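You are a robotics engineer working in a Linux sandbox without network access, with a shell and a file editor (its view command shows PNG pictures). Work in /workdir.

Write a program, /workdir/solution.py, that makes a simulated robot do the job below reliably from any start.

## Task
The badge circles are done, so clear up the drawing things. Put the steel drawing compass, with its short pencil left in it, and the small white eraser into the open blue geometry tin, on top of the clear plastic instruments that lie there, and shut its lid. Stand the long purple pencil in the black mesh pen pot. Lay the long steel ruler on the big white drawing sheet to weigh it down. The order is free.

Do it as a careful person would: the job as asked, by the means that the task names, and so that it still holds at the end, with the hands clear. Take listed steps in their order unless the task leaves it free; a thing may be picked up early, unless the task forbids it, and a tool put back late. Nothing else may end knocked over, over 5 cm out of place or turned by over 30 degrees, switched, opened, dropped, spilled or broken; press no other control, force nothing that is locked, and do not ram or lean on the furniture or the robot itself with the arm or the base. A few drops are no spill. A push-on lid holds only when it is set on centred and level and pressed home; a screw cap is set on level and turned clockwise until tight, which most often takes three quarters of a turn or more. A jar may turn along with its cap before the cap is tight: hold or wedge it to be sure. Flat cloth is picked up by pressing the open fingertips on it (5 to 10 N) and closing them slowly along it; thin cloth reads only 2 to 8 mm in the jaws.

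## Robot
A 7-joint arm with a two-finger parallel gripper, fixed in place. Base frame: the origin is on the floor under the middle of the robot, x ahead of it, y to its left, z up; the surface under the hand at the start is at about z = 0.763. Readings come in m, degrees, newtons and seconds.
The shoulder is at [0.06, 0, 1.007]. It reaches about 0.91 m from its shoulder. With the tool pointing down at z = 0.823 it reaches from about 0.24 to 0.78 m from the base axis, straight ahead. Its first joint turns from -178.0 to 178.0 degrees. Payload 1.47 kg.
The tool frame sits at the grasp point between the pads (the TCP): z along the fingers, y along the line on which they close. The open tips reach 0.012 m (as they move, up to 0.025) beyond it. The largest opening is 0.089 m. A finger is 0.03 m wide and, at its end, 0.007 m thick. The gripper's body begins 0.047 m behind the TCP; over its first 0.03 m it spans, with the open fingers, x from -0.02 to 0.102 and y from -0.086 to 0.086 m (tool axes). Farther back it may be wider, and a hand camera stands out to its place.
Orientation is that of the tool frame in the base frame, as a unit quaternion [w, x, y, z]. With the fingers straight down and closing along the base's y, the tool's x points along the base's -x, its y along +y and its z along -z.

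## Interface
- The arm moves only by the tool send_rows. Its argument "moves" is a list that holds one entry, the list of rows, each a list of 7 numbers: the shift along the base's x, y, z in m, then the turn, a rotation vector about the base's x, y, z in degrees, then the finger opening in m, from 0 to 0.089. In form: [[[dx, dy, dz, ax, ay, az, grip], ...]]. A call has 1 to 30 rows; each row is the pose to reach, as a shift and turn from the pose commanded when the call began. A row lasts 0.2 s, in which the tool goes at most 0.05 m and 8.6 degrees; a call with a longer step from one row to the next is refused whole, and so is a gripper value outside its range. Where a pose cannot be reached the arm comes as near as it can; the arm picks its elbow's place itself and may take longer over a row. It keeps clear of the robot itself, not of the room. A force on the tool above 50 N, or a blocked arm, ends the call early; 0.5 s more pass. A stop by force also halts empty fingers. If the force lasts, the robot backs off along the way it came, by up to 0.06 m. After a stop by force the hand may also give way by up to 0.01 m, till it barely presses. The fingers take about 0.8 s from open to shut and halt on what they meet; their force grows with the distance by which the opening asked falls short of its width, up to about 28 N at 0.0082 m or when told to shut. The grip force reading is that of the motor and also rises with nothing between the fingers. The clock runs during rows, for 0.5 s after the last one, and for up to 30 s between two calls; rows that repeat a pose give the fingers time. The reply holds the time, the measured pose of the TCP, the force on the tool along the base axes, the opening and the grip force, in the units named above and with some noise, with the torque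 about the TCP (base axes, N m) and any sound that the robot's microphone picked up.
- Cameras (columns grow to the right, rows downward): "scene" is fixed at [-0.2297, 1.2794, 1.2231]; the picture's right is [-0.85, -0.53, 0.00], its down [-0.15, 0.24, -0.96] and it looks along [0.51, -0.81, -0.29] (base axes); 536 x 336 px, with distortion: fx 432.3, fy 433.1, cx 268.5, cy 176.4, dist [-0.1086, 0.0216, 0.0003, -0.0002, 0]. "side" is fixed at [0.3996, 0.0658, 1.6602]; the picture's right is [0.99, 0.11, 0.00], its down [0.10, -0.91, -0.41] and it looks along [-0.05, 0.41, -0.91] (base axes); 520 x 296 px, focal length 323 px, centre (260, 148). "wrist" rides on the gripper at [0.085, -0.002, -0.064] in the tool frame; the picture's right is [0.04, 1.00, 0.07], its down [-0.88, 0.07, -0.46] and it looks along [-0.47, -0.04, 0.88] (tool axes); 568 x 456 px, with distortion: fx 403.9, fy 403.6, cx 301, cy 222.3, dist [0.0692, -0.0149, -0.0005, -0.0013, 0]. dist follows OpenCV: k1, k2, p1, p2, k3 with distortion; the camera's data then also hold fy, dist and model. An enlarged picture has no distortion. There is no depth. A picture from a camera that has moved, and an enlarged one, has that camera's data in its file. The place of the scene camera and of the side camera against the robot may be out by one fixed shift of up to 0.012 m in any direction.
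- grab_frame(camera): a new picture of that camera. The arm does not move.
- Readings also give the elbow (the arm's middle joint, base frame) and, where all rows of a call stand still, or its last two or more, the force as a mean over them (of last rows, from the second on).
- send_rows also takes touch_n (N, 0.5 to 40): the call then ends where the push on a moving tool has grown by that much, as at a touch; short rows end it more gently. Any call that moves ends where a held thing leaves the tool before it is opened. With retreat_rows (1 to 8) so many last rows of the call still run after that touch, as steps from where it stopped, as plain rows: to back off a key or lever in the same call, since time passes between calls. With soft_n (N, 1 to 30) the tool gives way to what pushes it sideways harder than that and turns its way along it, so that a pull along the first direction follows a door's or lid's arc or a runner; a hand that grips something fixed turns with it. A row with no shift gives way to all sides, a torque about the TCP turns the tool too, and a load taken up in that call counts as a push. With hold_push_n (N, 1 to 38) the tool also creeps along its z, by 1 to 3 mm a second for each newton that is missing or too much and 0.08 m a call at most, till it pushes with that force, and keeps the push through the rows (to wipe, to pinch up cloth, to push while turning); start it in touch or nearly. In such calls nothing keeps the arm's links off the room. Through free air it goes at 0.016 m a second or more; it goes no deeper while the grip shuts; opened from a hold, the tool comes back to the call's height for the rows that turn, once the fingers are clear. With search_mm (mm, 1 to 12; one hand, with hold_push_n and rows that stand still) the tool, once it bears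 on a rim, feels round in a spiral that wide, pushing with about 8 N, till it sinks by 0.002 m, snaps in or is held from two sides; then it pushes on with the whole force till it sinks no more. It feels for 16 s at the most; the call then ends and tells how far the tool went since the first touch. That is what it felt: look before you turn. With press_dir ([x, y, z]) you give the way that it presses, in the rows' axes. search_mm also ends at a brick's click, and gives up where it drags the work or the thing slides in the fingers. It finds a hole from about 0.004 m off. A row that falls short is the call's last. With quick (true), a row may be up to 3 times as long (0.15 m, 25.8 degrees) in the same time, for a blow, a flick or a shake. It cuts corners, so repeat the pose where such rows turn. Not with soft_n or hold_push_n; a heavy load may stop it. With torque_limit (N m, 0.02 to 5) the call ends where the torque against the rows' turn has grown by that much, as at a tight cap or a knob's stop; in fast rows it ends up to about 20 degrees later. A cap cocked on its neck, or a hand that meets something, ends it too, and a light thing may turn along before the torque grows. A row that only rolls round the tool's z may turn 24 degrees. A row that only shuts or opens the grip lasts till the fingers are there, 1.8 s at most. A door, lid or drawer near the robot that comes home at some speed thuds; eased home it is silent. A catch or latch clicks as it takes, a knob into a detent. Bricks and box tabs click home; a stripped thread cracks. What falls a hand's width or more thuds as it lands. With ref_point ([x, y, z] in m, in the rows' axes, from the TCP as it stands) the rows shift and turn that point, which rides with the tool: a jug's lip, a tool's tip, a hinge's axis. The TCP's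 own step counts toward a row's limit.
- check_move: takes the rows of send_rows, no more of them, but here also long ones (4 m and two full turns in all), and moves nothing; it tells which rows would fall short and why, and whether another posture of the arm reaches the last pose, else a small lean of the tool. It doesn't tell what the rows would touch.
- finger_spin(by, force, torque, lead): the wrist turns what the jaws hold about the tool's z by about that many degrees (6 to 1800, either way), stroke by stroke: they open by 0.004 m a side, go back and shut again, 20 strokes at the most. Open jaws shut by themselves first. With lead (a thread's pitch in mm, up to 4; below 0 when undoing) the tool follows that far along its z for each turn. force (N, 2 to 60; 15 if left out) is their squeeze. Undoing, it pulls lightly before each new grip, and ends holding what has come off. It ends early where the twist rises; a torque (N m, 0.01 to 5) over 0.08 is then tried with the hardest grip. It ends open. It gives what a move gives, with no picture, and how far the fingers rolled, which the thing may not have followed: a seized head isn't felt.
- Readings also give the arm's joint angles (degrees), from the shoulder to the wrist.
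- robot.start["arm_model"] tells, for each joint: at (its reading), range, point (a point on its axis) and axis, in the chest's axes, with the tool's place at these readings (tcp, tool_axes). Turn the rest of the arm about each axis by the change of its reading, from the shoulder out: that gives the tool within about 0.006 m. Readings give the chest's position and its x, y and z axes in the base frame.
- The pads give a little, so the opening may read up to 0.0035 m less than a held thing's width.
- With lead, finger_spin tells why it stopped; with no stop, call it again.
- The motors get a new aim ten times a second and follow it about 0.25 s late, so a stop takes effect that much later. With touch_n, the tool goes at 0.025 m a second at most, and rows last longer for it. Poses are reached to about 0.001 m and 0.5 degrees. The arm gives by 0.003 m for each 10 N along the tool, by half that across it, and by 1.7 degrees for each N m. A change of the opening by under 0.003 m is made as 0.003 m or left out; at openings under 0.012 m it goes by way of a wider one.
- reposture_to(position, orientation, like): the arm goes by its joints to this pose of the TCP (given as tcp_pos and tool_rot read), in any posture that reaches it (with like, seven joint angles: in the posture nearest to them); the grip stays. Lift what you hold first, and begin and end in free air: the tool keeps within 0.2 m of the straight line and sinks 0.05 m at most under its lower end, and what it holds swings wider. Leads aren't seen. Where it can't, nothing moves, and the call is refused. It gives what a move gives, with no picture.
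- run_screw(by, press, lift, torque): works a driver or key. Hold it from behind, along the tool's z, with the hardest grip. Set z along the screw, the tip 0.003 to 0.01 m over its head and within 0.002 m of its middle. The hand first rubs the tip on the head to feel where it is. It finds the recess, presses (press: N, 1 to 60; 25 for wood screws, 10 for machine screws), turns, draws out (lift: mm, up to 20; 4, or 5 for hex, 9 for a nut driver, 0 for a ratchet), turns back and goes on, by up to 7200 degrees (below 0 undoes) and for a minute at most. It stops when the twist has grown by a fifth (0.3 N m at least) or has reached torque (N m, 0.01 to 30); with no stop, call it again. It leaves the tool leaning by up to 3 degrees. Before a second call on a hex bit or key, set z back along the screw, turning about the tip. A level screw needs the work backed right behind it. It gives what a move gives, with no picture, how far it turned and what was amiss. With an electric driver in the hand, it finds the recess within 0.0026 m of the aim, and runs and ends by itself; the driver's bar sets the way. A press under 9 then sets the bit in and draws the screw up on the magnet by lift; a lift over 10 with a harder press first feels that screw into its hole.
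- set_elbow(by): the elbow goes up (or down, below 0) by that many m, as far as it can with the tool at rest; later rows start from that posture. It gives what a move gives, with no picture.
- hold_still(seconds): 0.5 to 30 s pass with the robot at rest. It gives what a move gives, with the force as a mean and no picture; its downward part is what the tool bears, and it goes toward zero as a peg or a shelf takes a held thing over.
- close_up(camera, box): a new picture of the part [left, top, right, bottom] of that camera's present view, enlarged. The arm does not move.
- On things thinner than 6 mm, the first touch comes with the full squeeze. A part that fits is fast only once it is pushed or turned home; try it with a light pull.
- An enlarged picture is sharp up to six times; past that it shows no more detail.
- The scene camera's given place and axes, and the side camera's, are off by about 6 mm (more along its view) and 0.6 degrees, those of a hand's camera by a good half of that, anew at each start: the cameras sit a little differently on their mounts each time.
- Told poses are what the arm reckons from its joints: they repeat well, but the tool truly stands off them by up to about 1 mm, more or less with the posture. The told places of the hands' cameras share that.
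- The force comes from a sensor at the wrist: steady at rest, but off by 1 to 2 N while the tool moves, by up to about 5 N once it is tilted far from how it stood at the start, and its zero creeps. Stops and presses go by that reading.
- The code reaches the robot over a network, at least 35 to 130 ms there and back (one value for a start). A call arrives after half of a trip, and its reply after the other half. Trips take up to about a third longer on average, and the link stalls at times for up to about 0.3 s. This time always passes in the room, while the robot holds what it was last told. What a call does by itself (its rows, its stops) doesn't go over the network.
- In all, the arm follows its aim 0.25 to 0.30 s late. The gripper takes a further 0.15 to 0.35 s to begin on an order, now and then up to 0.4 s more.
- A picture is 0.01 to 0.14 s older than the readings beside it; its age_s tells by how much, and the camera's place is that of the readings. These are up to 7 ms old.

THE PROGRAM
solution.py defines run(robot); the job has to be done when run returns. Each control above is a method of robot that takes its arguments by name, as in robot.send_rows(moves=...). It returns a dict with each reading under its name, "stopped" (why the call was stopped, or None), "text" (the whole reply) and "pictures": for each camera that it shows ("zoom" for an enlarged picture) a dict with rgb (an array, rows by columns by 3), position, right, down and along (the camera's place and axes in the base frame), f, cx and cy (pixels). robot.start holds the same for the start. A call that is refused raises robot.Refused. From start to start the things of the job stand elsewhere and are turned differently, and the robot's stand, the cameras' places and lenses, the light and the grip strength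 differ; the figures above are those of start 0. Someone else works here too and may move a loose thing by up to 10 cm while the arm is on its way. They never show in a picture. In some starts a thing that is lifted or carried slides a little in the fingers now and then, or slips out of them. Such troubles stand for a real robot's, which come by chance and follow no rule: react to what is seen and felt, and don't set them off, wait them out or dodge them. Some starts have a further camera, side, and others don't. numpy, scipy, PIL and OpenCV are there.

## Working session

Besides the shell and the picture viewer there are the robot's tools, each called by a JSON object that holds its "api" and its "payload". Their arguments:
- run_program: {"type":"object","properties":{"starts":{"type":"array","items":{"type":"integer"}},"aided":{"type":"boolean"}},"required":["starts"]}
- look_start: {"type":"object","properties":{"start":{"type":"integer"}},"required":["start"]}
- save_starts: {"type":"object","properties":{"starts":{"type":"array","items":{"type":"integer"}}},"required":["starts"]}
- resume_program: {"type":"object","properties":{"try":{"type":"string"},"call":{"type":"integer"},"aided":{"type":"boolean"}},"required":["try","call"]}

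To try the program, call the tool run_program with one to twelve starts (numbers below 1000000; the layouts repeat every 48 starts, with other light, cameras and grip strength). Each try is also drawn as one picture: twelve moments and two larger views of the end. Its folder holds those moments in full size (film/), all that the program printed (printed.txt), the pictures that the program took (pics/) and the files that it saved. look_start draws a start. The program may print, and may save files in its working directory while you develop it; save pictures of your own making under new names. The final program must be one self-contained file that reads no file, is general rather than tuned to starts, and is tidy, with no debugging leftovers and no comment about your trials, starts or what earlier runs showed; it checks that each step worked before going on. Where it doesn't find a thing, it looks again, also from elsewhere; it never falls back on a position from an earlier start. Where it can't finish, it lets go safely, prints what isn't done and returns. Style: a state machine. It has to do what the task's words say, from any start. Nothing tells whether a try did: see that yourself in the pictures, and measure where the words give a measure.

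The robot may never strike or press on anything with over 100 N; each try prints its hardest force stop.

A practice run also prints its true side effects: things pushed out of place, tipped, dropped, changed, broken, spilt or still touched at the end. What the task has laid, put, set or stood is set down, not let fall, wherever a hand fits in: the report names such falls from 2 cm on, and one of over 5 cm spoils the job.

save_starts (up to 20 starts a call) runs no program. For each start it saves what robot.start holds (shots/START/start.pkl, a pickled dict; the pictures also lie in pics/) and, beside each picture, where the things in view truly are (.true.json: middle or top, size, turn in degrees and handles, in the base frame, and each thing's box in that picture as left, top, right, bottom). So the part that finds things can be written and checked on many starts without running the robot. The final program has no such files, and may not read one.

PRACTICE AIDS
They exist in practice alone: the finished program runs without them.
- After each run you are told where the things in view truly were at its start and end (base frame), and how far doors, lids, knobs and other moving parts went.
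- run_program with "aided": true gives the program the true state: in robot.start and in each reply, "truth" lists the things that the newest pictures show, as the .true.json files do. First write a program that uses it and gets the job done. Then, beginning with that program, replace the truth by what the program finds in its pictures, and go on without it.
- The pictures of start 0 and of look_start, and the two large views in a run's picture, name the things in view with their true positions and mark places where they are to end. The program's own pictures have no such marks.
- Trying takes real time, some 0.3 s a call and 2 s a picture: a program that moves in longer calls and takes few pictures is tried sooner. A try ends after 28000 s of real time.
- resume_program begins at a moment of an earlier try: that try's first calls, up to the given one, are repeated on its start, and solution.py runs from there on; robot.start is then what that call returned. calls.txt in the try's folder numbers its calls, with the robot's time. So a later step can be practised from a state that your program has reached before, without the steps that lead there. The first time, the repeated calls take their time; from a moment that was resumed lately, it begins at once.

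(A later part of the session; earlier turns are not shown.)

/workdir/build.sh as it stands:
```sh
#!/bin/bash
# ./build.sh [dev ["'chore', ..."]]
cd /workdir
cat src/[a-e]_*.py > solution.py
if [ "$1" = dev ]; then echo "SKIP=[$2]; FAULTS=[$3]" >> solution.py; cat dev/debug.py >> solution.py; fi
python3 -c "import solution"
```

```bash
cd /workdir && cat src/e_job.py; cat dev/debug.py; cat tools/rep.sh; ls runs | tail -30
```

```text
# ------------------------------------------------------------- state machine

HOVER = 0.036           # height from which the hand goes straight down
RULER_HOVER = 0.028     # height at which the ruler is carried
ROUNDS = 16             # times that a chore is taken up before it is left undone
PATIENCE = 150          # setbacks after which the whole job is given up
LID_WIDE = 112          # the lid is leaned back this far to make room for the hand

GOALS = {"compass": "the compass is not in the tin",
         "eraser": "the eraser is not in the tin",
         "lid": "the tin's lid is not shut",
         "pencil": "the long pencil is not in the pen pot",
         "ruler": "the ruler is not on the drawing sheet"}

Grasp = namedtuple("Grasp", "pose width")
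# With the tool in the pose rest, the held thing would lie at place.
Held = namedtuple("Held", "place rest width")


def pinch(point, yaw, pitch, width):
    """A grasp whose fingertips stand on the desk on both sides of a point."""
    heel = point - heading(yaw) * np.interp(pitch, (0, 24), (FINGER_HALF_WIDTH, 0.006))
    return Grasp(pose_with((-FINGER_HALF_WIDTH, 0, tip_reach(width + 0.016)), heel,
                           tool(yaw, pitch)), width)


class Job:
    """The state machine: each state is a method that returns the next state."""

    def __init__(self, robot):
        self.robot, self.arm = robot, Arm(robot)
        self.desk = Desk(self.arm)
        self.done, self.rounds = set(), Counter()
        self.chore = self.held = self.trouble = None
        self.eraser_end = -1    # the end of the tin that the compass leaves free
        self.tin_before = {}    # for a chore: a view of the tin without its thing, and the tin's place
        self.scoop, self.ruler_carried = None, False

    def run(self):
        state, setbacks = self.choose, 0
        while state and setbacks < PATIENCE:
            try:
                state = state()
            except (Setback, self.robot.Refused) as trouble:
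                print(f"{self.chore}: {trouble}")
                self.trouble, setbacks = trouble, setbacks + 1
                state = self.put_down_here if state == self.set_aside else self.recover
        for chore, complaint in GOALS.items():
            if chore not in self.done:
                print(f"Not done: {complaint}.")

    def choose(self):
        for self.chore, state in (("survey", self.survey), ("compass", self.make_room),
                                  ("eraser", self.make_room), ("lid", self.look_at_lid),
                                  ("pencil", self.look_in_pot), ("ruler", self.look_at_sheet)):
            needs = {"survey": set(), "lid": {"compass", "eraser"}}.get(self.chore, {"survey"})
            if self.chore not in self.done and needs <= self.done and self.rounds[self.chore] < ROUNDS:
                self.rounds[self.chore] += 1
                return state
        return self.withdraw

    def tick_off(self):
        self.done.add(self.chore)
        return self.choose

    def survey(self):
        self.desk.survey()
        return self.tick_off

    def withdraw(self):
        self.arm.rise(max(0.0, self.desk.z + 0.28 - self.arm.pose.tcp[2]), step=0.03)

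    def recover(self):
        """Gets the hand off the desk and sees whether it still holds its thing."""
        arm, desk = self.arm, self.desk
        if self.held:
            arm.set_grip(0)
            # The ruler is too thin for the opening alone to tell that it is gone.
            if arm.opening < EMPTY and (arm.felt_slip or self.chore != "ruler"):
                desk.places[self.chore] = Place(arm.pose.world(desk.load).mean(axis=0), 0.0)
                self.forget_load()
        arm.rise(np.clip(desk.z + 0.075 - arm.pose.tcp[2], 0.0, HOVER))
        if isinstance(self.trouble, Stuck):
            self.withdraw()
            arm.straighten(arm.pose)
        if not self.held:
            return self.choose
        return self.aim_anew if isinstance(self.trouble, Moved) else self.set_aside

    def aim_anew(self):
        """Finds the place again that the held thing is to go to."""
        target, state = {"ruler": ("sheet", self.lay_ruler),
                         "pencil": ("pot", self.stand_pencil)}.get(self.chore,
                                                                   ("tin", self.lay_in_tin))
        self.desk.locate(target)
        return state

    def set_aside(self):
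        """Takes the held thing to a bare spot, so that it can be picked up afresh."""
        place, spot = self.held.place, self.desk.bare_spot()
        aside = Place(spot, place.yaw + azimuth(spot) - azimuth(place.at))
        self.desk.travel(self.held.rest.carried(place, aside).raised(HOVER))
        return self.put_down_here

    def put_down_here(self):
        arm, desk = self.arm, self.desk
        arm.feel_down(arm.pose.tcp[2] - desk.z, 2.5, step=0.0015)
        desk.places[self.chore] = Place(arm.pose.world(desk.load).mean(axis=0), 0.0)
        self.let_go(0.06, 0.003)
        arm.rise(0.05)
        return self.choose

    # Steps that several chores share.

    def take(self, place, grasps):
        """Picks a thing up with one of the grasps that are free and in reach."""
        arm, desk = self.arm, self.desk
        usable = (grasp for grasp in grasps if desk.is_clear([grasp.pose], grasp.width + 0.016)
                  and arm.reaches(grasp.pose.raised(HOVER + 0.005), grasp.pose))
        grasp = next(usable, None)
        if grasp is None:
            raise Setback("the hand cannot get at it")
        arm.grip = grasp.width + 0.016
        desk.travel(grasp.pose.raised(HOVER))
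        desk.confirm(self.chore)
        self.touch_down(grasp.pose, 0.007, 3)
        if grasp.width > 0.01:
            arm.rise(tip_reach(grasp.width) - tip_reach(arm.opening) + 0.001)
        arm.set_grip(0)
        if arm.stopped or abs(arm.opening - grasp.width) > 0.004:
            arm.set_grip(grasp.width + 0.016)
            raise Setback("the fingers missed it")
        self.hold(place, arm.pose)
        arm.move(arm.pose.raised(HOVER), step=0.01)

    def hold(self, place, rest):
        self.held, self.arm.felt_slip = Held(place, rest, self.arm.opening), False
        self.desk.load = rest.local(place.body()[::10])

    def check_hold(self):
        if self.arm.felt_slip or self.arm.opening < self.held.width - 0.004:
            raise Setback("it has slipped in the fingers")

    def forget_load(self):
        self.held, self.desk.load = None, np.empty((0, 3))

    def touch_down(self, pose, slack, force):
        """Lowers the tool until it touches, which has to be within slack of the pose."""
        self.arm.move(pose.raised(slack), step=0.004, touch_n=force + 2)
        if not self.arm.feel_down(2 * slack, force):
            raise Setback(f"no touch where one was due {self.arm.stopped}")

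    def let_go(self, opening, rise):
        """Opens the fingers a little above what they would rub on."""
        self.arm.rise(rise)
        self.arm.set_grip(opening)
        self.forget_load()

    # The tin.

    def lid_pose(self, tin, point, edge):
        """Upright fingers whose front (+1) or back (-1) edge has its tip at a point."""
        return pose_with((edge * FINGER_HALF_WIDTH, 0, tip_reach(self.arm.grip)), point,
                         tool(tin.yaw - 90))

    def make_room(self):
        """Leans the lid well back, so that the hand fits over the tin."""
        tin = self.desk.locate("tin")
        if self.desk.lid < 60:
            raise Setback("the tin is not open")
        if self.desk.lid < LID_WIDE - 6:
            self.arm.grip = 0.04
            start, end = (self.lid_pose(tin, lid_point(tin, angle, TIN_WIDTH, proud) - UP * 0.015, -1)
                          for angle, proud in ((self.desk.lid, -0.028), (LID_WIDE, -0.007)))
            self.desk.travel(start.raised(0.05))
            self.desk.confirm("tin")
            self.arm.move(start, step=0.005, touch_n=5)
            self.arm.move(end, start, step=0.005)
            self.desk.locate("tin")
            if self.desk.lid < LID_WIDE - 9:
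                raise Setback("the lid did not lean back")
        return self.look_in_tin

    def look_in_tin(self):
        """Sees whether the thing lies well in the tin, or else where it has to be picked up."""
        desk, tin = self.desk, self.desk.places["tin"]
        pick = self.pick_compass if self.chore == "compass" else self.pick_eraser
        desk.view.mark_changes(tin, *self.tin_before.setdefault(self.chore, (desk.view, tin)))
        place = desk.seek(self.chore, tin.at, 0.1)
        outside = desk.off_tin(place.body()) > 0
        if place.score < 0.35 or outside.mean() > 0.8:
            desk.locate(self.chore)
            return pick
        desk.places[self.chore] = place
        if outside.any():
            return pick
        if self.chore == "compass":
            lengthwise = tin.local(place.body())[:, 0]
            self.eraser_end = -np.sign(lengthwise.min() + lengthwise.max())
        elif np.sum(place.outside(desk.places["compass"].body(), 0.036, 0.016) < 0) > 20:
            return pick
        return self.tick_off

    def pick_compass(self):
        compass = self.desk.places["compass"]
        head = compass.world([-0.002, 0, 0])
        self.take(compass, [pinch(head, yaw, pitch, 0.017) for pitch in (0, 8, 16, 24)
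                            for yaw in outward_first((compass.yaw, compass.yaw + 180), head)])
        return self.lay_in_tin

    def pick_eraser(self):
        eraser = self.desk.places["eraser"]
        self.take(eraser, [pinch(eraser.at, yaw, pitch, width) for pitch in (0, 8, 16, 24, 32, 40)
                           for turns, width in (((0, 180), 0.019), ((90, 270), 0.039))
                           for yaw in outward_first(np.add(eraser.yaw, turns), eraser.at)[:1]])
        return self.lay_in_tin

    def berths(self, tin):
        """The places in the tin that the held thing may take."""
        if self.chore == "eraser":
            spot = tin.world([0.063 * self.eraser_end, -0.002, 0.003])
            return [Place(spot, tin.yaw + angle) for angle in (90, 270)]
        body = self.held.place.local(self.held.place.body())
        pivot = [-0.056, -(body[:, 1].min() + body[:, 1].max()) / 2, 0]
        middles = [Place(tin.world([0, -0.003, 0.003]), tin.yaw + angle) for angle in (180, 0)]
        return [Place(middle.world(pivot), middle.yaw) for middle in middles]

    def lay_in_tin(self):
        arm, desk, tin = self.arm, self.desk, self.desk.places["tin"]
        poses = []
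        for berth in self.berths(tin):
            pose = self.held.rest.carried(self.held.place, berth)
            if abs(pose.axes[:, 1] @ tin.across) > 0.7:
                pose = pose.turned(berth.at, tin.along, 6)     # knuckles away from the lid
            elif pose.axes[:, 0] @ tin.across < 0:
                pitch = np.degrees(np.arcsin(pose.axes[2, 0]))
                pose = pose.turned(berth.at, pose.axes[:, 1], -pitch)
            else:
                continue                                       # the camera would meet the lid
            poses.append(pose)
        poses.sort(key=lambda pose: -pose.axes[:, 0] @ heading(azimuth(tin.at)))
        for pose in poses:
            over = pose.raised(HOVER)
            before = over.shifted(-0.07 * tin.across)
            if arm.reaches(before, over, pose):
                break
        else:
            raise Setback("the hand cannot reach into the tin")
        desk.travel(before)
        arm.move(over, step=0.012)
        desk.confirm("tin")
        self.check_hold()
        self.touch_down(pose, 0.014, 2.5)
        self.let_go(self.held.width + 0.009, 0.001)
        arm.move(arm.pose.raised(HOVER), before.raised(0.02), step=0.01)
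        return self.choose

    def look_at_lid(self):
        """The lid is shut once it is seen to be down and its catch has been heard."""
        is_down = self.desk.locate("tin").shape is SHUT_TIN
        return self.tick_off if is_down and self.arm.heard_click else self.shut_lid

    def shut_lid(self):
        """Pushes the lid down along its arc and presses it until the catch clicks."""
        arm, desk, tin = self.arm, self.desk, self.desk.places["tin"]
        arm.grip = 0.02
        behind = self.lid_pose(tin, lid_point(tin, max(desk.lid, 80) + 4, 0.08, 0.018), 1)
        desk.travel(behind.raised(0.05).shifted(-0.08 * tin.across))
        desk.confirm("tin")
        arm.move(behind.raised(0.05))
        arm.move(behind, step=0.005, touch_n=5)
        arm.move(*(self.lid_pose(tin, lid_point(tin, angle, 0.078, 0.002), 1)
                   for angle in np.linspace(85, 12, 8)), step=0.005, touch_n=10)
        arm.feel_down(0.03, 3)
        gap = arm.pose.tcp[2] - tip_reach(arm.opening) - desk.z - TIN_HEIGHT
        if gap > 0.012:
            raise Setback("something is in the way of the lid")
        for force in (20, 30, 40):
            arm.feel_down(0.025, force)
            if arm.heard_click:
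                break
        arm.rise(0.04)
        return self.choose

    # The pencil.

    def look_in_pot(self):
        """Sees whether the pencil's purple shows over the pot's floor, and where on the rim."""
        desk, pot = self.desk, self.desk.locate("pot")
        floor = desk_grid(pot.at + UP * 0.02, POT_RADIUS, 0.001)
        inside = distance(floor, pot.at) < POT_RADIUS - 0.003
        purple = mosaic([desk.view], "purple", floor)[0][inside] > 0
        if "pencil" not in desk.places or np.count_nonzero(purple) < 40:
            return self.pick_pencil
        rim = pot.world([heading(angle) * POT_RADIUS + UP * POT_HEIGHT for angle in range(360)])
        crossing = mosaic([desk.view], "purple", rim[None])[0].argmax()
        desk.places["pencil's top"] = Place(rim[crossing], 0.0)
        return self.tick_off

    def pick_pencil(self):
        """Takes the pencil near one end, with the tool slanting towards the other."""
        pencil = self.desk.locate("pencil")
        self.take(pencil, [pinch(pencil.at - heading(yaw) * 0.055, yaw, pitch, 0.0077)
                           for pitch in (14, 24)
                           for yaw in outward_first((pencil.yaw, pencil.yaw + 180), pencil.at)])
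        return self.stand_pencil

    def stand_pencil(self):
        arm, desk, rest = self.arm, self.desk, self.held.rest
        pot = desk.places["pot"]
        held_yaw = bearing(rest.axes[:, 0])
        end = self.held.place.at + heading(held_yaw) * PENCIL_LENGTH / 2 + UP * 0.004
        upright = rest.turned(end, rest.axes[:, 1], -74)
        for swivel in (-110, 110, -90, 90, -130, 130, -70, 70):
            yaw = azimuth(pot.at) + swivel
            foot = pot.at + heading(yaw) * 0.012 + UP * 0.004
            over, inside = (upright.carried(Place(end, held_yaw), Place(point, yaw))
                            for point in (pot.at + UP * (POT_HEIGHT + 0.03), foot))
            if arm.reaches(over, inside):
                break
        else:
            raise Setback("the hand cannot reach over the pot")
        desk.travel(over)
        self.check_hold()
        self.touch_down(inside, 0.022, 2)
        if not rim_hides_pencil(desk.look(), pot):
            desk.miss("pot")
        arm.move(arm.pose.raised(0.001).turned(foot, arm.pose.axes[:, 1], 8), step=0.004)
        self.let_go(0.04, 0.0)
        arm.move(arm.pose.shifted(-0.06 * arm.pose.axes[:, 2]).raised(0.05), step=0.02)
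        desk.places["pencil"] = pot
        return self.choose

    # The ruler.

    def look_at_sheet(self):
        """Sees whether the ruler lies on the sheet, from several sides as glare may hide it."""
        desk, sheet = self.desk, self.desk.locate("sheet")
        whole = desk.view
        for aside in (0, 0.12, -0.12) if self.ruler_carried else ():
            view = desk.look_at(sheet.world([aside, 0, 0]), 0.36) if aside else whole
            piece = search([view], RULER_PIECE, sheet.at, 0.06, desk.holds)
            if piece.score > 0.3 and abs(piece.local(sheet.at)[1]) < 0.07:
                line = piece.world(lattice(np.arange(-0.3, 0.3, 0.001), [0], [0]))
                steel = mosaic([whole], "steel", line[None])[0][0] > 0
                overhang = 0.001 * np.count_nonzero(steel & (desk.off_sheet(line) > 0))
                return self.tick_off if overhang < 0.09 else self.size_up_ruler
        return self.size_up_ruler

    def size_up_ruler(self):
        ruler = self.desk.locate("ruler")
        if np.mean(self.desk.off_sheet(ruler.body()) < 0) > 0.6:
            return self.tick_off
        self.scoop = Scoop(self.desk.edge, ruler)
        return self.pick_ruler if self.scoop.is_possible(self.desk) else self.slide_ruler

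    def slide_ruler(self):
        """Slides the ruler under the fingertips until one end juts over the desk's edge."""
        arm, desk, ruler = self.arm, self.desk, self.desk.places["ruler"]
        desk.sweep(0.45, (47, 15, -17, -49))
        desk.look_at(ruler.at, 0.42)
        options = ((press, leg) for point, leg in legs(desk, plan_slide(desk, ruler))
                   for press in presses(point, ruler.yaw))
        for press, way in options:
            poses = walk(press, way, desk.edge.along)
            if desk.is_clear(poses, 0) and arm.reaches(*poses[::len(poses) // 12 + 1], poses[-1]):
                break
        else:
            raise Setback("the hand cannot lead it to the edge")
        arm.set_grip(0)
        desk.travel(press.raised(HOVER))
        desk.confirm("ruler")
        self.touch_down(press, 0.012, 3)
        arm.rise(-0.005)
        arm.move(*walk(arm.pose, way, desk.edge.along), step=0.0075)
        arm.rise(0.04)
        desk.places["ruler"] = way[-1]
        return self.choose

    def pick_ruler(self):
        arm, desk, scoop = self.arm, self.desk, self.scoop
        above, *approach, grip = scoop.route
        desk.scooped_at.append(scoop.ruler.at)
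        arm.grip = SCOOP_OPENING
        desk.travel(above)
        desk.confirm("ruler")
        arm.move(*approach, step=0.02)
        if arm.gets_to(grip, step=0.005, touch_n=5):
            arm.set_grip(0.02)
            arm.grip = 0
            arm.rise(0.004)
            arm.set_grip(0)
        if not EMPTY < arm.opening < 0.005:
            arm.set_grip(SCOOP_OPENING)
            arm.move(*approach[::-1], above, step=0.01)
            raise Setback("the fingers missed it")
        self.hold(scoop.ruler, scoop.pose(scoop.ruler))
        self.ruler_carried = True
        arm.move(grip.raised(0.035), self.held.rest.raised(RULER_HOVER), step=0.006)
        return self.lay_ruler

    def lay_ruler(self):
        """Sets the ruler's long edge down on the sheet and lets it sink flat."""
        arm, desk, sheet = self.arm, self.desk, self.desk.places["sheet"]
        ruler = self.scoop.ruler
        for (angles, nearer), pitch in product((((33, 147, 213, 327), 0), ((0, 180), 0.05)),
                                               (80, 70, 60)):
            middle = sheet.at - heading(azimuth(sheet.at)) * nearer
            yaws = sorted(np.add(sheet.yaw, angles), key=lambda yaw: abs(wrap(yaw - ruler.yaw)))
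            poses = (self.scoop.pose(Place(middle, yaw), pitch) for yaw in yaws)
            pose = next((pose for pose in poses if desk.is_clear([pose], 0.06)
                         and arm.reaches(pose.raised(0.06), pose)), None)
            if pose:
                break
        else:
            raise Setback("the hand cannot reach the sheet")
        desk.carry_low(pose.raised(RULER_HOVER))
        desk.confirm("sheet")
        self.check_hold()
        arm.gets_to(self.just_over_paper(pose, 0.012), step=0.003, touch_n=2.5)
        for opening in np.arange(0.012, 0.061, 0.008):
            arm.set_grip(opening)
            self.forget_load()
            arm.move(self.just_over_paper(pose, opening + 0.008), step=0.004)
        arm.rise(0.05)
        desk.places["ruler"] = Place(middle, 0.0)
        return self.choose

    def just_over_paper(self, pose, opening):
        """The pose at the height where the fingers, so far open, stay just off the sheet."""
        return pose.raised(self.desk.z + 0.004 - pose.world(hand_points(opening))[:, 2].min())


def run(robot):
    Job(robot).run()


# ===== development harness (not part of the solution) =====
import pickle as _pk, time as _tm, functools as _ft
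np.set_printoptions(precision=4, suppress=True, linewidth=200)
_LOG=open('log.txt','w'); _D=[]; _TR={}; _ST={'state':'', 'n':0, 't':0}
def _log(*a): print(f"[{_ST['n']} {_ST['t']:.0f}s]",*a,file=_LOG,flush=True)
class _Robot:
    def __init__(s,r): s._r=r; s.start=r.start; s.Refused=r.Refused; s._note(r.start)
    def _note(s,o):
        for t in o.get('truth',[]) or []:
            k=t['name']+('_top' if 'top' in t else ''); old=_TR.get(k); _TR[k]=t
            if old and 'centre' in t and k in('drawing compass','eraser','long pencil','steel ruler','pen pot','geometry tin','drawing sheet'):
                d=np.subtract(t['centre'],old['centre']); job=_ST.get('job')
                if np.linalg.norm(d)>0.006 and not (job and job.chore in k and (job.held or _ST['state'] in('slide_ruler',))): _log('MOVED',k,d,'now',t['centre'],'tcp',o.get('tcp_pos'),'last seen at call',old['_n'])
            t['_n']=_ST['n']
    def __getattr__(s,k):
        f=getattr(s._r,k)
        def g(**kw):
            _ST['n']+=1
            job=_ST.get('job'); key=job and job.held and 'drop '+job.chore; drop=k=='send_rows' and key in _F and _ST['state'] in('lay_in_tin','lay_ruler','stand_pencil')
            if drop:
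                _F.remove(key); rows=kw['moves'][0]; rows=rows[:max(1,int(len(rows)*_RNG.uniform(*{'pencil':(0,0.15),'ruler':(0.4,0.8)}.get(job.chore,(0,1)))))]
                f(moves=[rows]); f(moves=[[[0]*6+[0.05]]]); kw=dict(moves=[[[0]*7]]); _ST['n']+=2; _log('PRINT FAULT',key)
            o=f(**kw)
            if drop: o['stopped']='stopped: the held thing left the tool'
            s._note(o); _ST['t']=o.get('t',_ST['t'])
            if k=='check_move' and 'would fall short' in o: _log('   unreachable',o['text'][:150])
            if 'tcp_pos' in o: _log('   .',k,len(kw.get('moves',[[]])[0]),kw.get('touch_n',''),o['tcp_pos'],'w',o['grip_width'],'f',o['force'],o['wrist_torque'] if _inhand(o) else '',_inhand(o),'q',[round(q) for q in o['joint angles']],(o.get('stopped') or '')[:70],[l for l in o['text'].split('\n') if 'heard' in l] or '')
            return o
        return g
def _inhand(o):
    job=_ST.get('job')
    if not (job and job.held): return ''
    R=Rotation.from_quat(np.roll(o['tool_rot'],-1)).as_matrix()
    t=_TR.get({'compass':'drawing compass','eraser':'eraser','pencil':'long pencil','ruler':'steel ruler'}[job.chore])
    return 'in hand '+str(np.round((np.array(t['centre'])-o['tcp_pos'])@R*1000))+('' if t['_n']==_ST['n'] else 'OLD')
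def _truth(k):
    T=_TR
    try:
        if k=='compass': return np.array(T['compass head']['centre']),T['drawing compass']['yaw']+71.5
        if k=='sheet': c=np.array(T['drawing sheet']['own_corners']); return c.mean(0),bearing(c[1]-c[0])
        t=T[{'tin':'geometry tin inside_top','eraser':'eraser','pencil':'long pencil','ruler':'steel ruler','pot':'pen pot_top'}[k]]
        return np.array(t.get('centre',t.get('top'))),t['yaw']
    except KeyError: return np.zeros(3),0
def _err(k,p):
    c,y=_truth(k); per=(p.shape.period if p.shape else 0) or 1e-9
    return f"{k} at {p.at[:2]} yaw {p.yaw:.0f} err {distance(p.at,c)*1000:.1f}mm {(p.yaw-y+per/2)%per-per/2:.0f}d score {p.score:.2f} seen {p.seen:.2f}"
def _wrap(cls,name,after=None,before=None):
    f=getattr(cls,name)
    @_ft.wraps(f)
    def g(self,*a,**k):
        if before: before(self,*a)
        r=f(self,*a,**k)
        if after: after(self,r,*a)
        return r
    setattr(cls,name,g)
def _snap(arm,P):
    _D.append(dict(tag=_ST['state'],sub=_ST.get('sub'),n=_ST['n'],P=dict(P,rgb=cv2.imencode('.png',P['rgb'])[1]),p=arm.pose.tcp,R=arm.pose.axes,w=arm.opening,truth=dict(_TR),known={k:(p.at,p.yaw) for k,p in _ST['job'].desk.places.items()}))
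_wrap(Arm,'picture',_snap)
_wrap(Desk,'seek',lambda s,r,k,*a:_log(' seek',_ST['state'],_err(k,r)))
_wrap(Desk,'spot_in_overview',lambda s,r,k,*a:_log(' overview',_err(k,r)))
_wrap(Desk,'locate',None,lambda s,k,*a:_ST.update(sub='locate '+k))
_wrap(Desk,'note',lambda s,r,k,*a:k=='tin' and _log(' lid',s.lid,_TR.get('geometry tin lid',{}).get('now')))
_wrap(Desk,'survey',lambda s,r:_log(' survey z',round(s.z,4),_TR.get('drawing sheet',{}).get('top_z'),s.optics.shift*1000,np.degrees(s.optics.twist),s.optics.white,'edge',s.edge.at@s.edge.along,s.edge.yaw))
_loc=Desk.locate
def _locate(s,k):
    p=_loc(s,k); key='move '+k; st=_ST['state']; job=_ST['job']
    if key in _F and k in('compass','eraser','pencil') or (key in _F and k=='ruler' and _RNG.random()<0.5) or ('move lid' in _F and st=='shut_lid'):
        _F.remove('move lid' if k=='tin' else key); p=_shift(s,k)
    return p
def _shift(s,k):
    p=s.places[k]; d=heading(_RNG.uniform(0,360))*_RNG.uniform(0.02,0.09); _log('PRINT FAULT move',k,d)
    s.places[k]=Place(p.at+d,p.yaw+_RNG.uniform(-15,15),p.shape,p.score); return s.places[k]
Desk.locate=_locate
def _held(j,r,*a):
    k={'ruler':'sheet','pencil':'pot'}.get(j.chore,'tin')
    if 'move '+k in _F and (j.chore!='compass' or _RNG.random()<0.5): _F.remove('move '+k); _shift(j.desk,k)
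_wrap(Job,'hold',_held)
_chk=Job.check_hold
def _check(j):
    if 'aside '+j.chore in _F: _F.remove('aside '+j.chore); raise Setback('FAULT aside')
    _chk(j)
Job.check_hold=_check
_conf=Desk.confirm
def _confirm(s,k,*a):
    _ST['sub']='confirm '+k
    try: return _conf(s,k,*a)
    finally: _ST['sub']=None; _log(' confirm',_err(k,fit([s.view],s.places[k])),'known off',round(distance(s.places[k].at,_truth(k)[0])*1000))
Desk.confirm=_confirm
for _n in [n for n in vars(Job) if n not in('__init__','run') and callable(getattr(Job,n)) and getattr(Job,n).__code__.co_argcount==1 and n not in ('forget_load','check_hold','hold')]:
    _wrap(Job,_n,None,lambda s,_n=_n:(_ST.update(state=_n,sub=None),_log('STATE',_n,s.chore)))
_F=[]
_size=Job.size_up_ruler
def _push(j):
    if 'push ruler' not in _F or ('push late' in _F and not _ST.get('slid')): _ST['slid']=1; return _size(j)
    _F.remove('push ruler'); desk,arm=j.desk,j.arm; r=desk.locate('ruler'); desk.sweep(0.45,(47,15,-17,-49)); desk.look_at(r.at,0.42)
    room=Room(desk.overview,desk.edge,r); spine=r.world(lattice(np.linspace(-.155,.155,41),[0],[0])); opts=[]
    for i in range(400):
        d=heading(_RNG.uniform(0,360))*_RNG.uniform(0.05,0.10)
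        gaps=[room.around(spine+d*s).min()-0.013 for s in np.linspace(0.3,1,12)]
        if min(gaps)<0.001 or desk.edge.local(r.at+d)[0]<0.03: continue
        for off,yaw in product((0,0.09,-0.09,0.13,-0.13),outward_first(r.yaw+np.arange(0,360,45),r.at)[:6]):
            p=pose_with((0,0,tip_reach(0)),r.world([off,0,0]),tool(yaw)); P=[p.shifted(d*s) for s in (0,.5,1)]
            if desk.is_clear(P,0) and min(desk.edge.local(q.tcp)[0] for q in P)>0.02: opts.append((gaps[-1]+0.2*distance(r.at+d,desk.places['pot'].at),i,P,d)); break
        if len(opts)>=8: break
    for _,_,P,d in sorted(opts):
        if arm.reaches(*P):
            _log('PRINT FAULT push',d); arm.set_grip(0); desk.travel(P[0].raised(HOVER)); j.touch_down(P[0],0.007,3); arm.rise(-0.005); arm.move(arm.pose.shifted(d),step=0.0075); arm.rise(0.04); break
    return j.choose
Job.size_up_ruler=_push
def run(robot):
    global _RNG
    _RNG=np.random.default_rng(int(abs(np.sum(robot.start['pictures'].get('wrist',{}).get('position',1)))*1e5))
    for group in FAULTS: _F.append(str(_RNG.choice(group.split('|'))))
    t0=_tm.time(); job=_ST['job']=Job(_Robot(robot))
    import builtins
    globals()['print']=lambda *a,**k:(builtins.print(*a,**k) if k else (builtins.print(f"[{_ST['n']} {_ST['state']}]",*[str(x)[:130] for x in a]),_log('PRINT',*a)))
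    job.done|=set(SKIP)
    try: job.run()
    finally:
        _pk.dump(dict(views=_D,optics=vars(job.desk.optics)),open('data.pkl','wb')); _log('END',job.done,dict(job.rounds),'real',round(_tm.time()-t0),'cpu',round(_tm.process_time()))
#!/bin/bash
# short report of dev runs: tools/rep.sh 016
for d in /workdir/runs/$1_*; do echo "== $(basename $d) $(grep END $d/log.txt | sed 's/END {[^}]*}//' | tr -d \')"; grep 'MOVED\|PRINT' $d/log.txt | grep -v 'MOVED steel ruler \[[ -]*0.0\?0\?[0-9]* *[ -]*0.0\?0\?[0-9]* *[ -]*0.0[01][0-9]* *\]\|paper\|sketch\|pen cap\|safety' | cut -c1-170 | head -${2:-8}; done
035_start162
035_start163
035_start164
035_start165
035_start166
035_start167
036_start168
036_start169
036_start170
036_start171
036_start172
036_start173
036_start174
036_start175
036_start176
036_start177
036_start178
036_start179
040_start159
040_start162
040_start167
040_start169
040_start170
040_start171
040_start192
040_start193
040_start194
040_start195
040_start196
040_start197
```

```bash
cd /workdir && grep -v '   \. ' runs/040_start159/log.txt | grep -n 'MOVED\|PRINT\|STATE' | sed -n '20,120p' | cut -c1-220; ./build.sh dev
```

```text
52:[101 179s] STATE look_in_tin eraser
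54:[101 179s] STATE tick_off eraser
55:[101 179s] STATE choose eraser
56:[101 179s] STATE look_at_lid lid
59:[104 182s] STATE shut_lid lid
61:[114 210s] STATE choose lid
62:[114 210s] STATE look_at_lid lid
65:[117 215s] STATE tick_off lid
66:[117 215s] STATE choose lid
67:[117 215s] STATE look_in_pot pencil
69:[121 222s] STATE pick_pencil pencil
73:[132 240s] STATE stand_pencil pencil
74:[142 262s] STATE choose pencil
75:[142 262s] STATE look_in_pot pencil
77:[146 268s] STATE tick_off pencil
78:[146 268s] STATE choose pencil
79:[146 268s] STATE look_at_sheet ruler
82:[149 274s] STATE size_up_ruler ruler
85:[152 281s] STATE slide_ruler ruler
87:[181 327s] STATE choose ruler
88:[181 327s] STATE look_at_sheet ruler
90:[184 334s] STATE size_up_ruler ruler
92:[188 339s] STATE pick_ruler ruler
94:[192 345s] MOVED steel ruler [0.078 0.035 0.   ] now [0.315, 0.385, 0.757] tcp [0.1896, 0.245, 0.7601] last seen at call 191
95:[198 360s] PRINT ruler: the fingers missed it
96:[198 360s] STATE recover ruler
97:[199 361s] STATE choose ruler
98:[199 361s] STATE look_at_sheet ruler
100:[203 369s] STATE size_up_ruler ruler
103:[209 377s] STATE slide_ruler ruler
107:[242 422s] STATE choose ruler
108:[242 422s] STATE look_at_sheet ruler
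110:[246 430s] STATE size_up_ruler ruler
112:[250 435s] STATE pick_ruler ruler
114:[257 448s] MOVED steel ruler [0.001 0.    0.008] now [0.217, 0.37, 0.765] tcp [0.2118, 0.2733, 0.7665] last seen at call 256
115:[259 453s] STATE lay_ruler ruler
116:[264 453s] PRINT FAULT drop ruler
117:[264 460s] PRINT ruler: the arm was stopped: the held thing left the tool
118:[264 460s] STATE recover ruler
119:[266 462s] STATE choose ruler
120:[266 462s] STATE look_at_sheet ruler
122:[278 478s] STATE size_up_ruler ruler
124:[282 482s] STATE slide_ruler ruler
126:[311 528s] STATE choose ruler
127:[311 528s] STATE look_at_sheet ruler
129:[320 542s] STATE size_up_ruler ruler
131:[323 546s] STATE slide_ruler ruler
133:[353 601s] MOVED long pencil [-0.012 -0.002  0.   ] now [0.064, 0.554, 0.828] tcp [0.1971, 0.3934, 0.7809] last seen at call 352
134:[353 601s] MOVED pen pot [-0.014 -0.005  0.   ] now [0.072, 0.544, 0.805] tcp [0.1971, 0.3934, 0.7809] last seen at call 352
135:[354 606s] STATE choose ruler
136:[354 606s] STATE look_at_sheet ruler
138:[363 621s] STATE size_up_ruler ruler
140:[366 626s] STATE slide_ruler ruler
142:[395 672s] STATE choose ruler
143:[395 672s] STATE look_at_sheet ruler
145:[404 686s] STATE size_up_ruler ruler
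147:[408 691s] STATE pick_ruler ruler
149:[415 704s] MOVED steel ruler [0.002 0.001 0.008] now [0.197, 0.394, 0.765] tcp [0.1938, 0.2917, 0.7669] last seen at call 414
150:[417 710s] STATE lay_ruler ruler
151:[420 713s] PRINT ruler: the arm was stopped in row 14: the held thing left the tool; the commanded pose is now the measured one
152:[420 713s] STATE recover ruler
153:[422 715s] STATE choose ruler
154:[422 715s] STATE look_at_sheet ruler
156:[434 732s] STATE size_up_ruler ruler
159:[441 739s] STATE slide_ruler ruler
161:[470 784s] STATE choose ruler
162:[470 784s] STATE look_at_sheet ruler
164:[479 798s] STATE size_up_ruler ruler
166:[482 801s] STATE slide_ruler ruler
168:[514 862s] STATE choose ruler
169:[514 862s] STATE look_at_sheet ruler
171:[523 877s] STATE size_up_ruler ruler
173:[526 882s] STATE slide_ruler ruler
175:[555 928s] STATE choose ruler
176:[555 928s] STATE look_at_sheet ruler
178:[564 942s] STATE size_up_ruler ruler
180:[568 947s] STATE pick_ruler ruler
182:[575 960s] MOVED steel ruler [0.001 0.    0.008] now [0.195, 0.393, 0.765] tcp [0.1923, 0.2921, 0.7663] last seen at call 574
183:[577 965s] STATE lay_ruler ruler
185:[598 989s] STATE choose ruler
186:[598 989s] STATE look_at_sheet ruler
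188:[601 994s] STATE tick_off ruler
189:[601 994s] STATE choose ruler
190:[601 994s] STATE withdraw ruler
```

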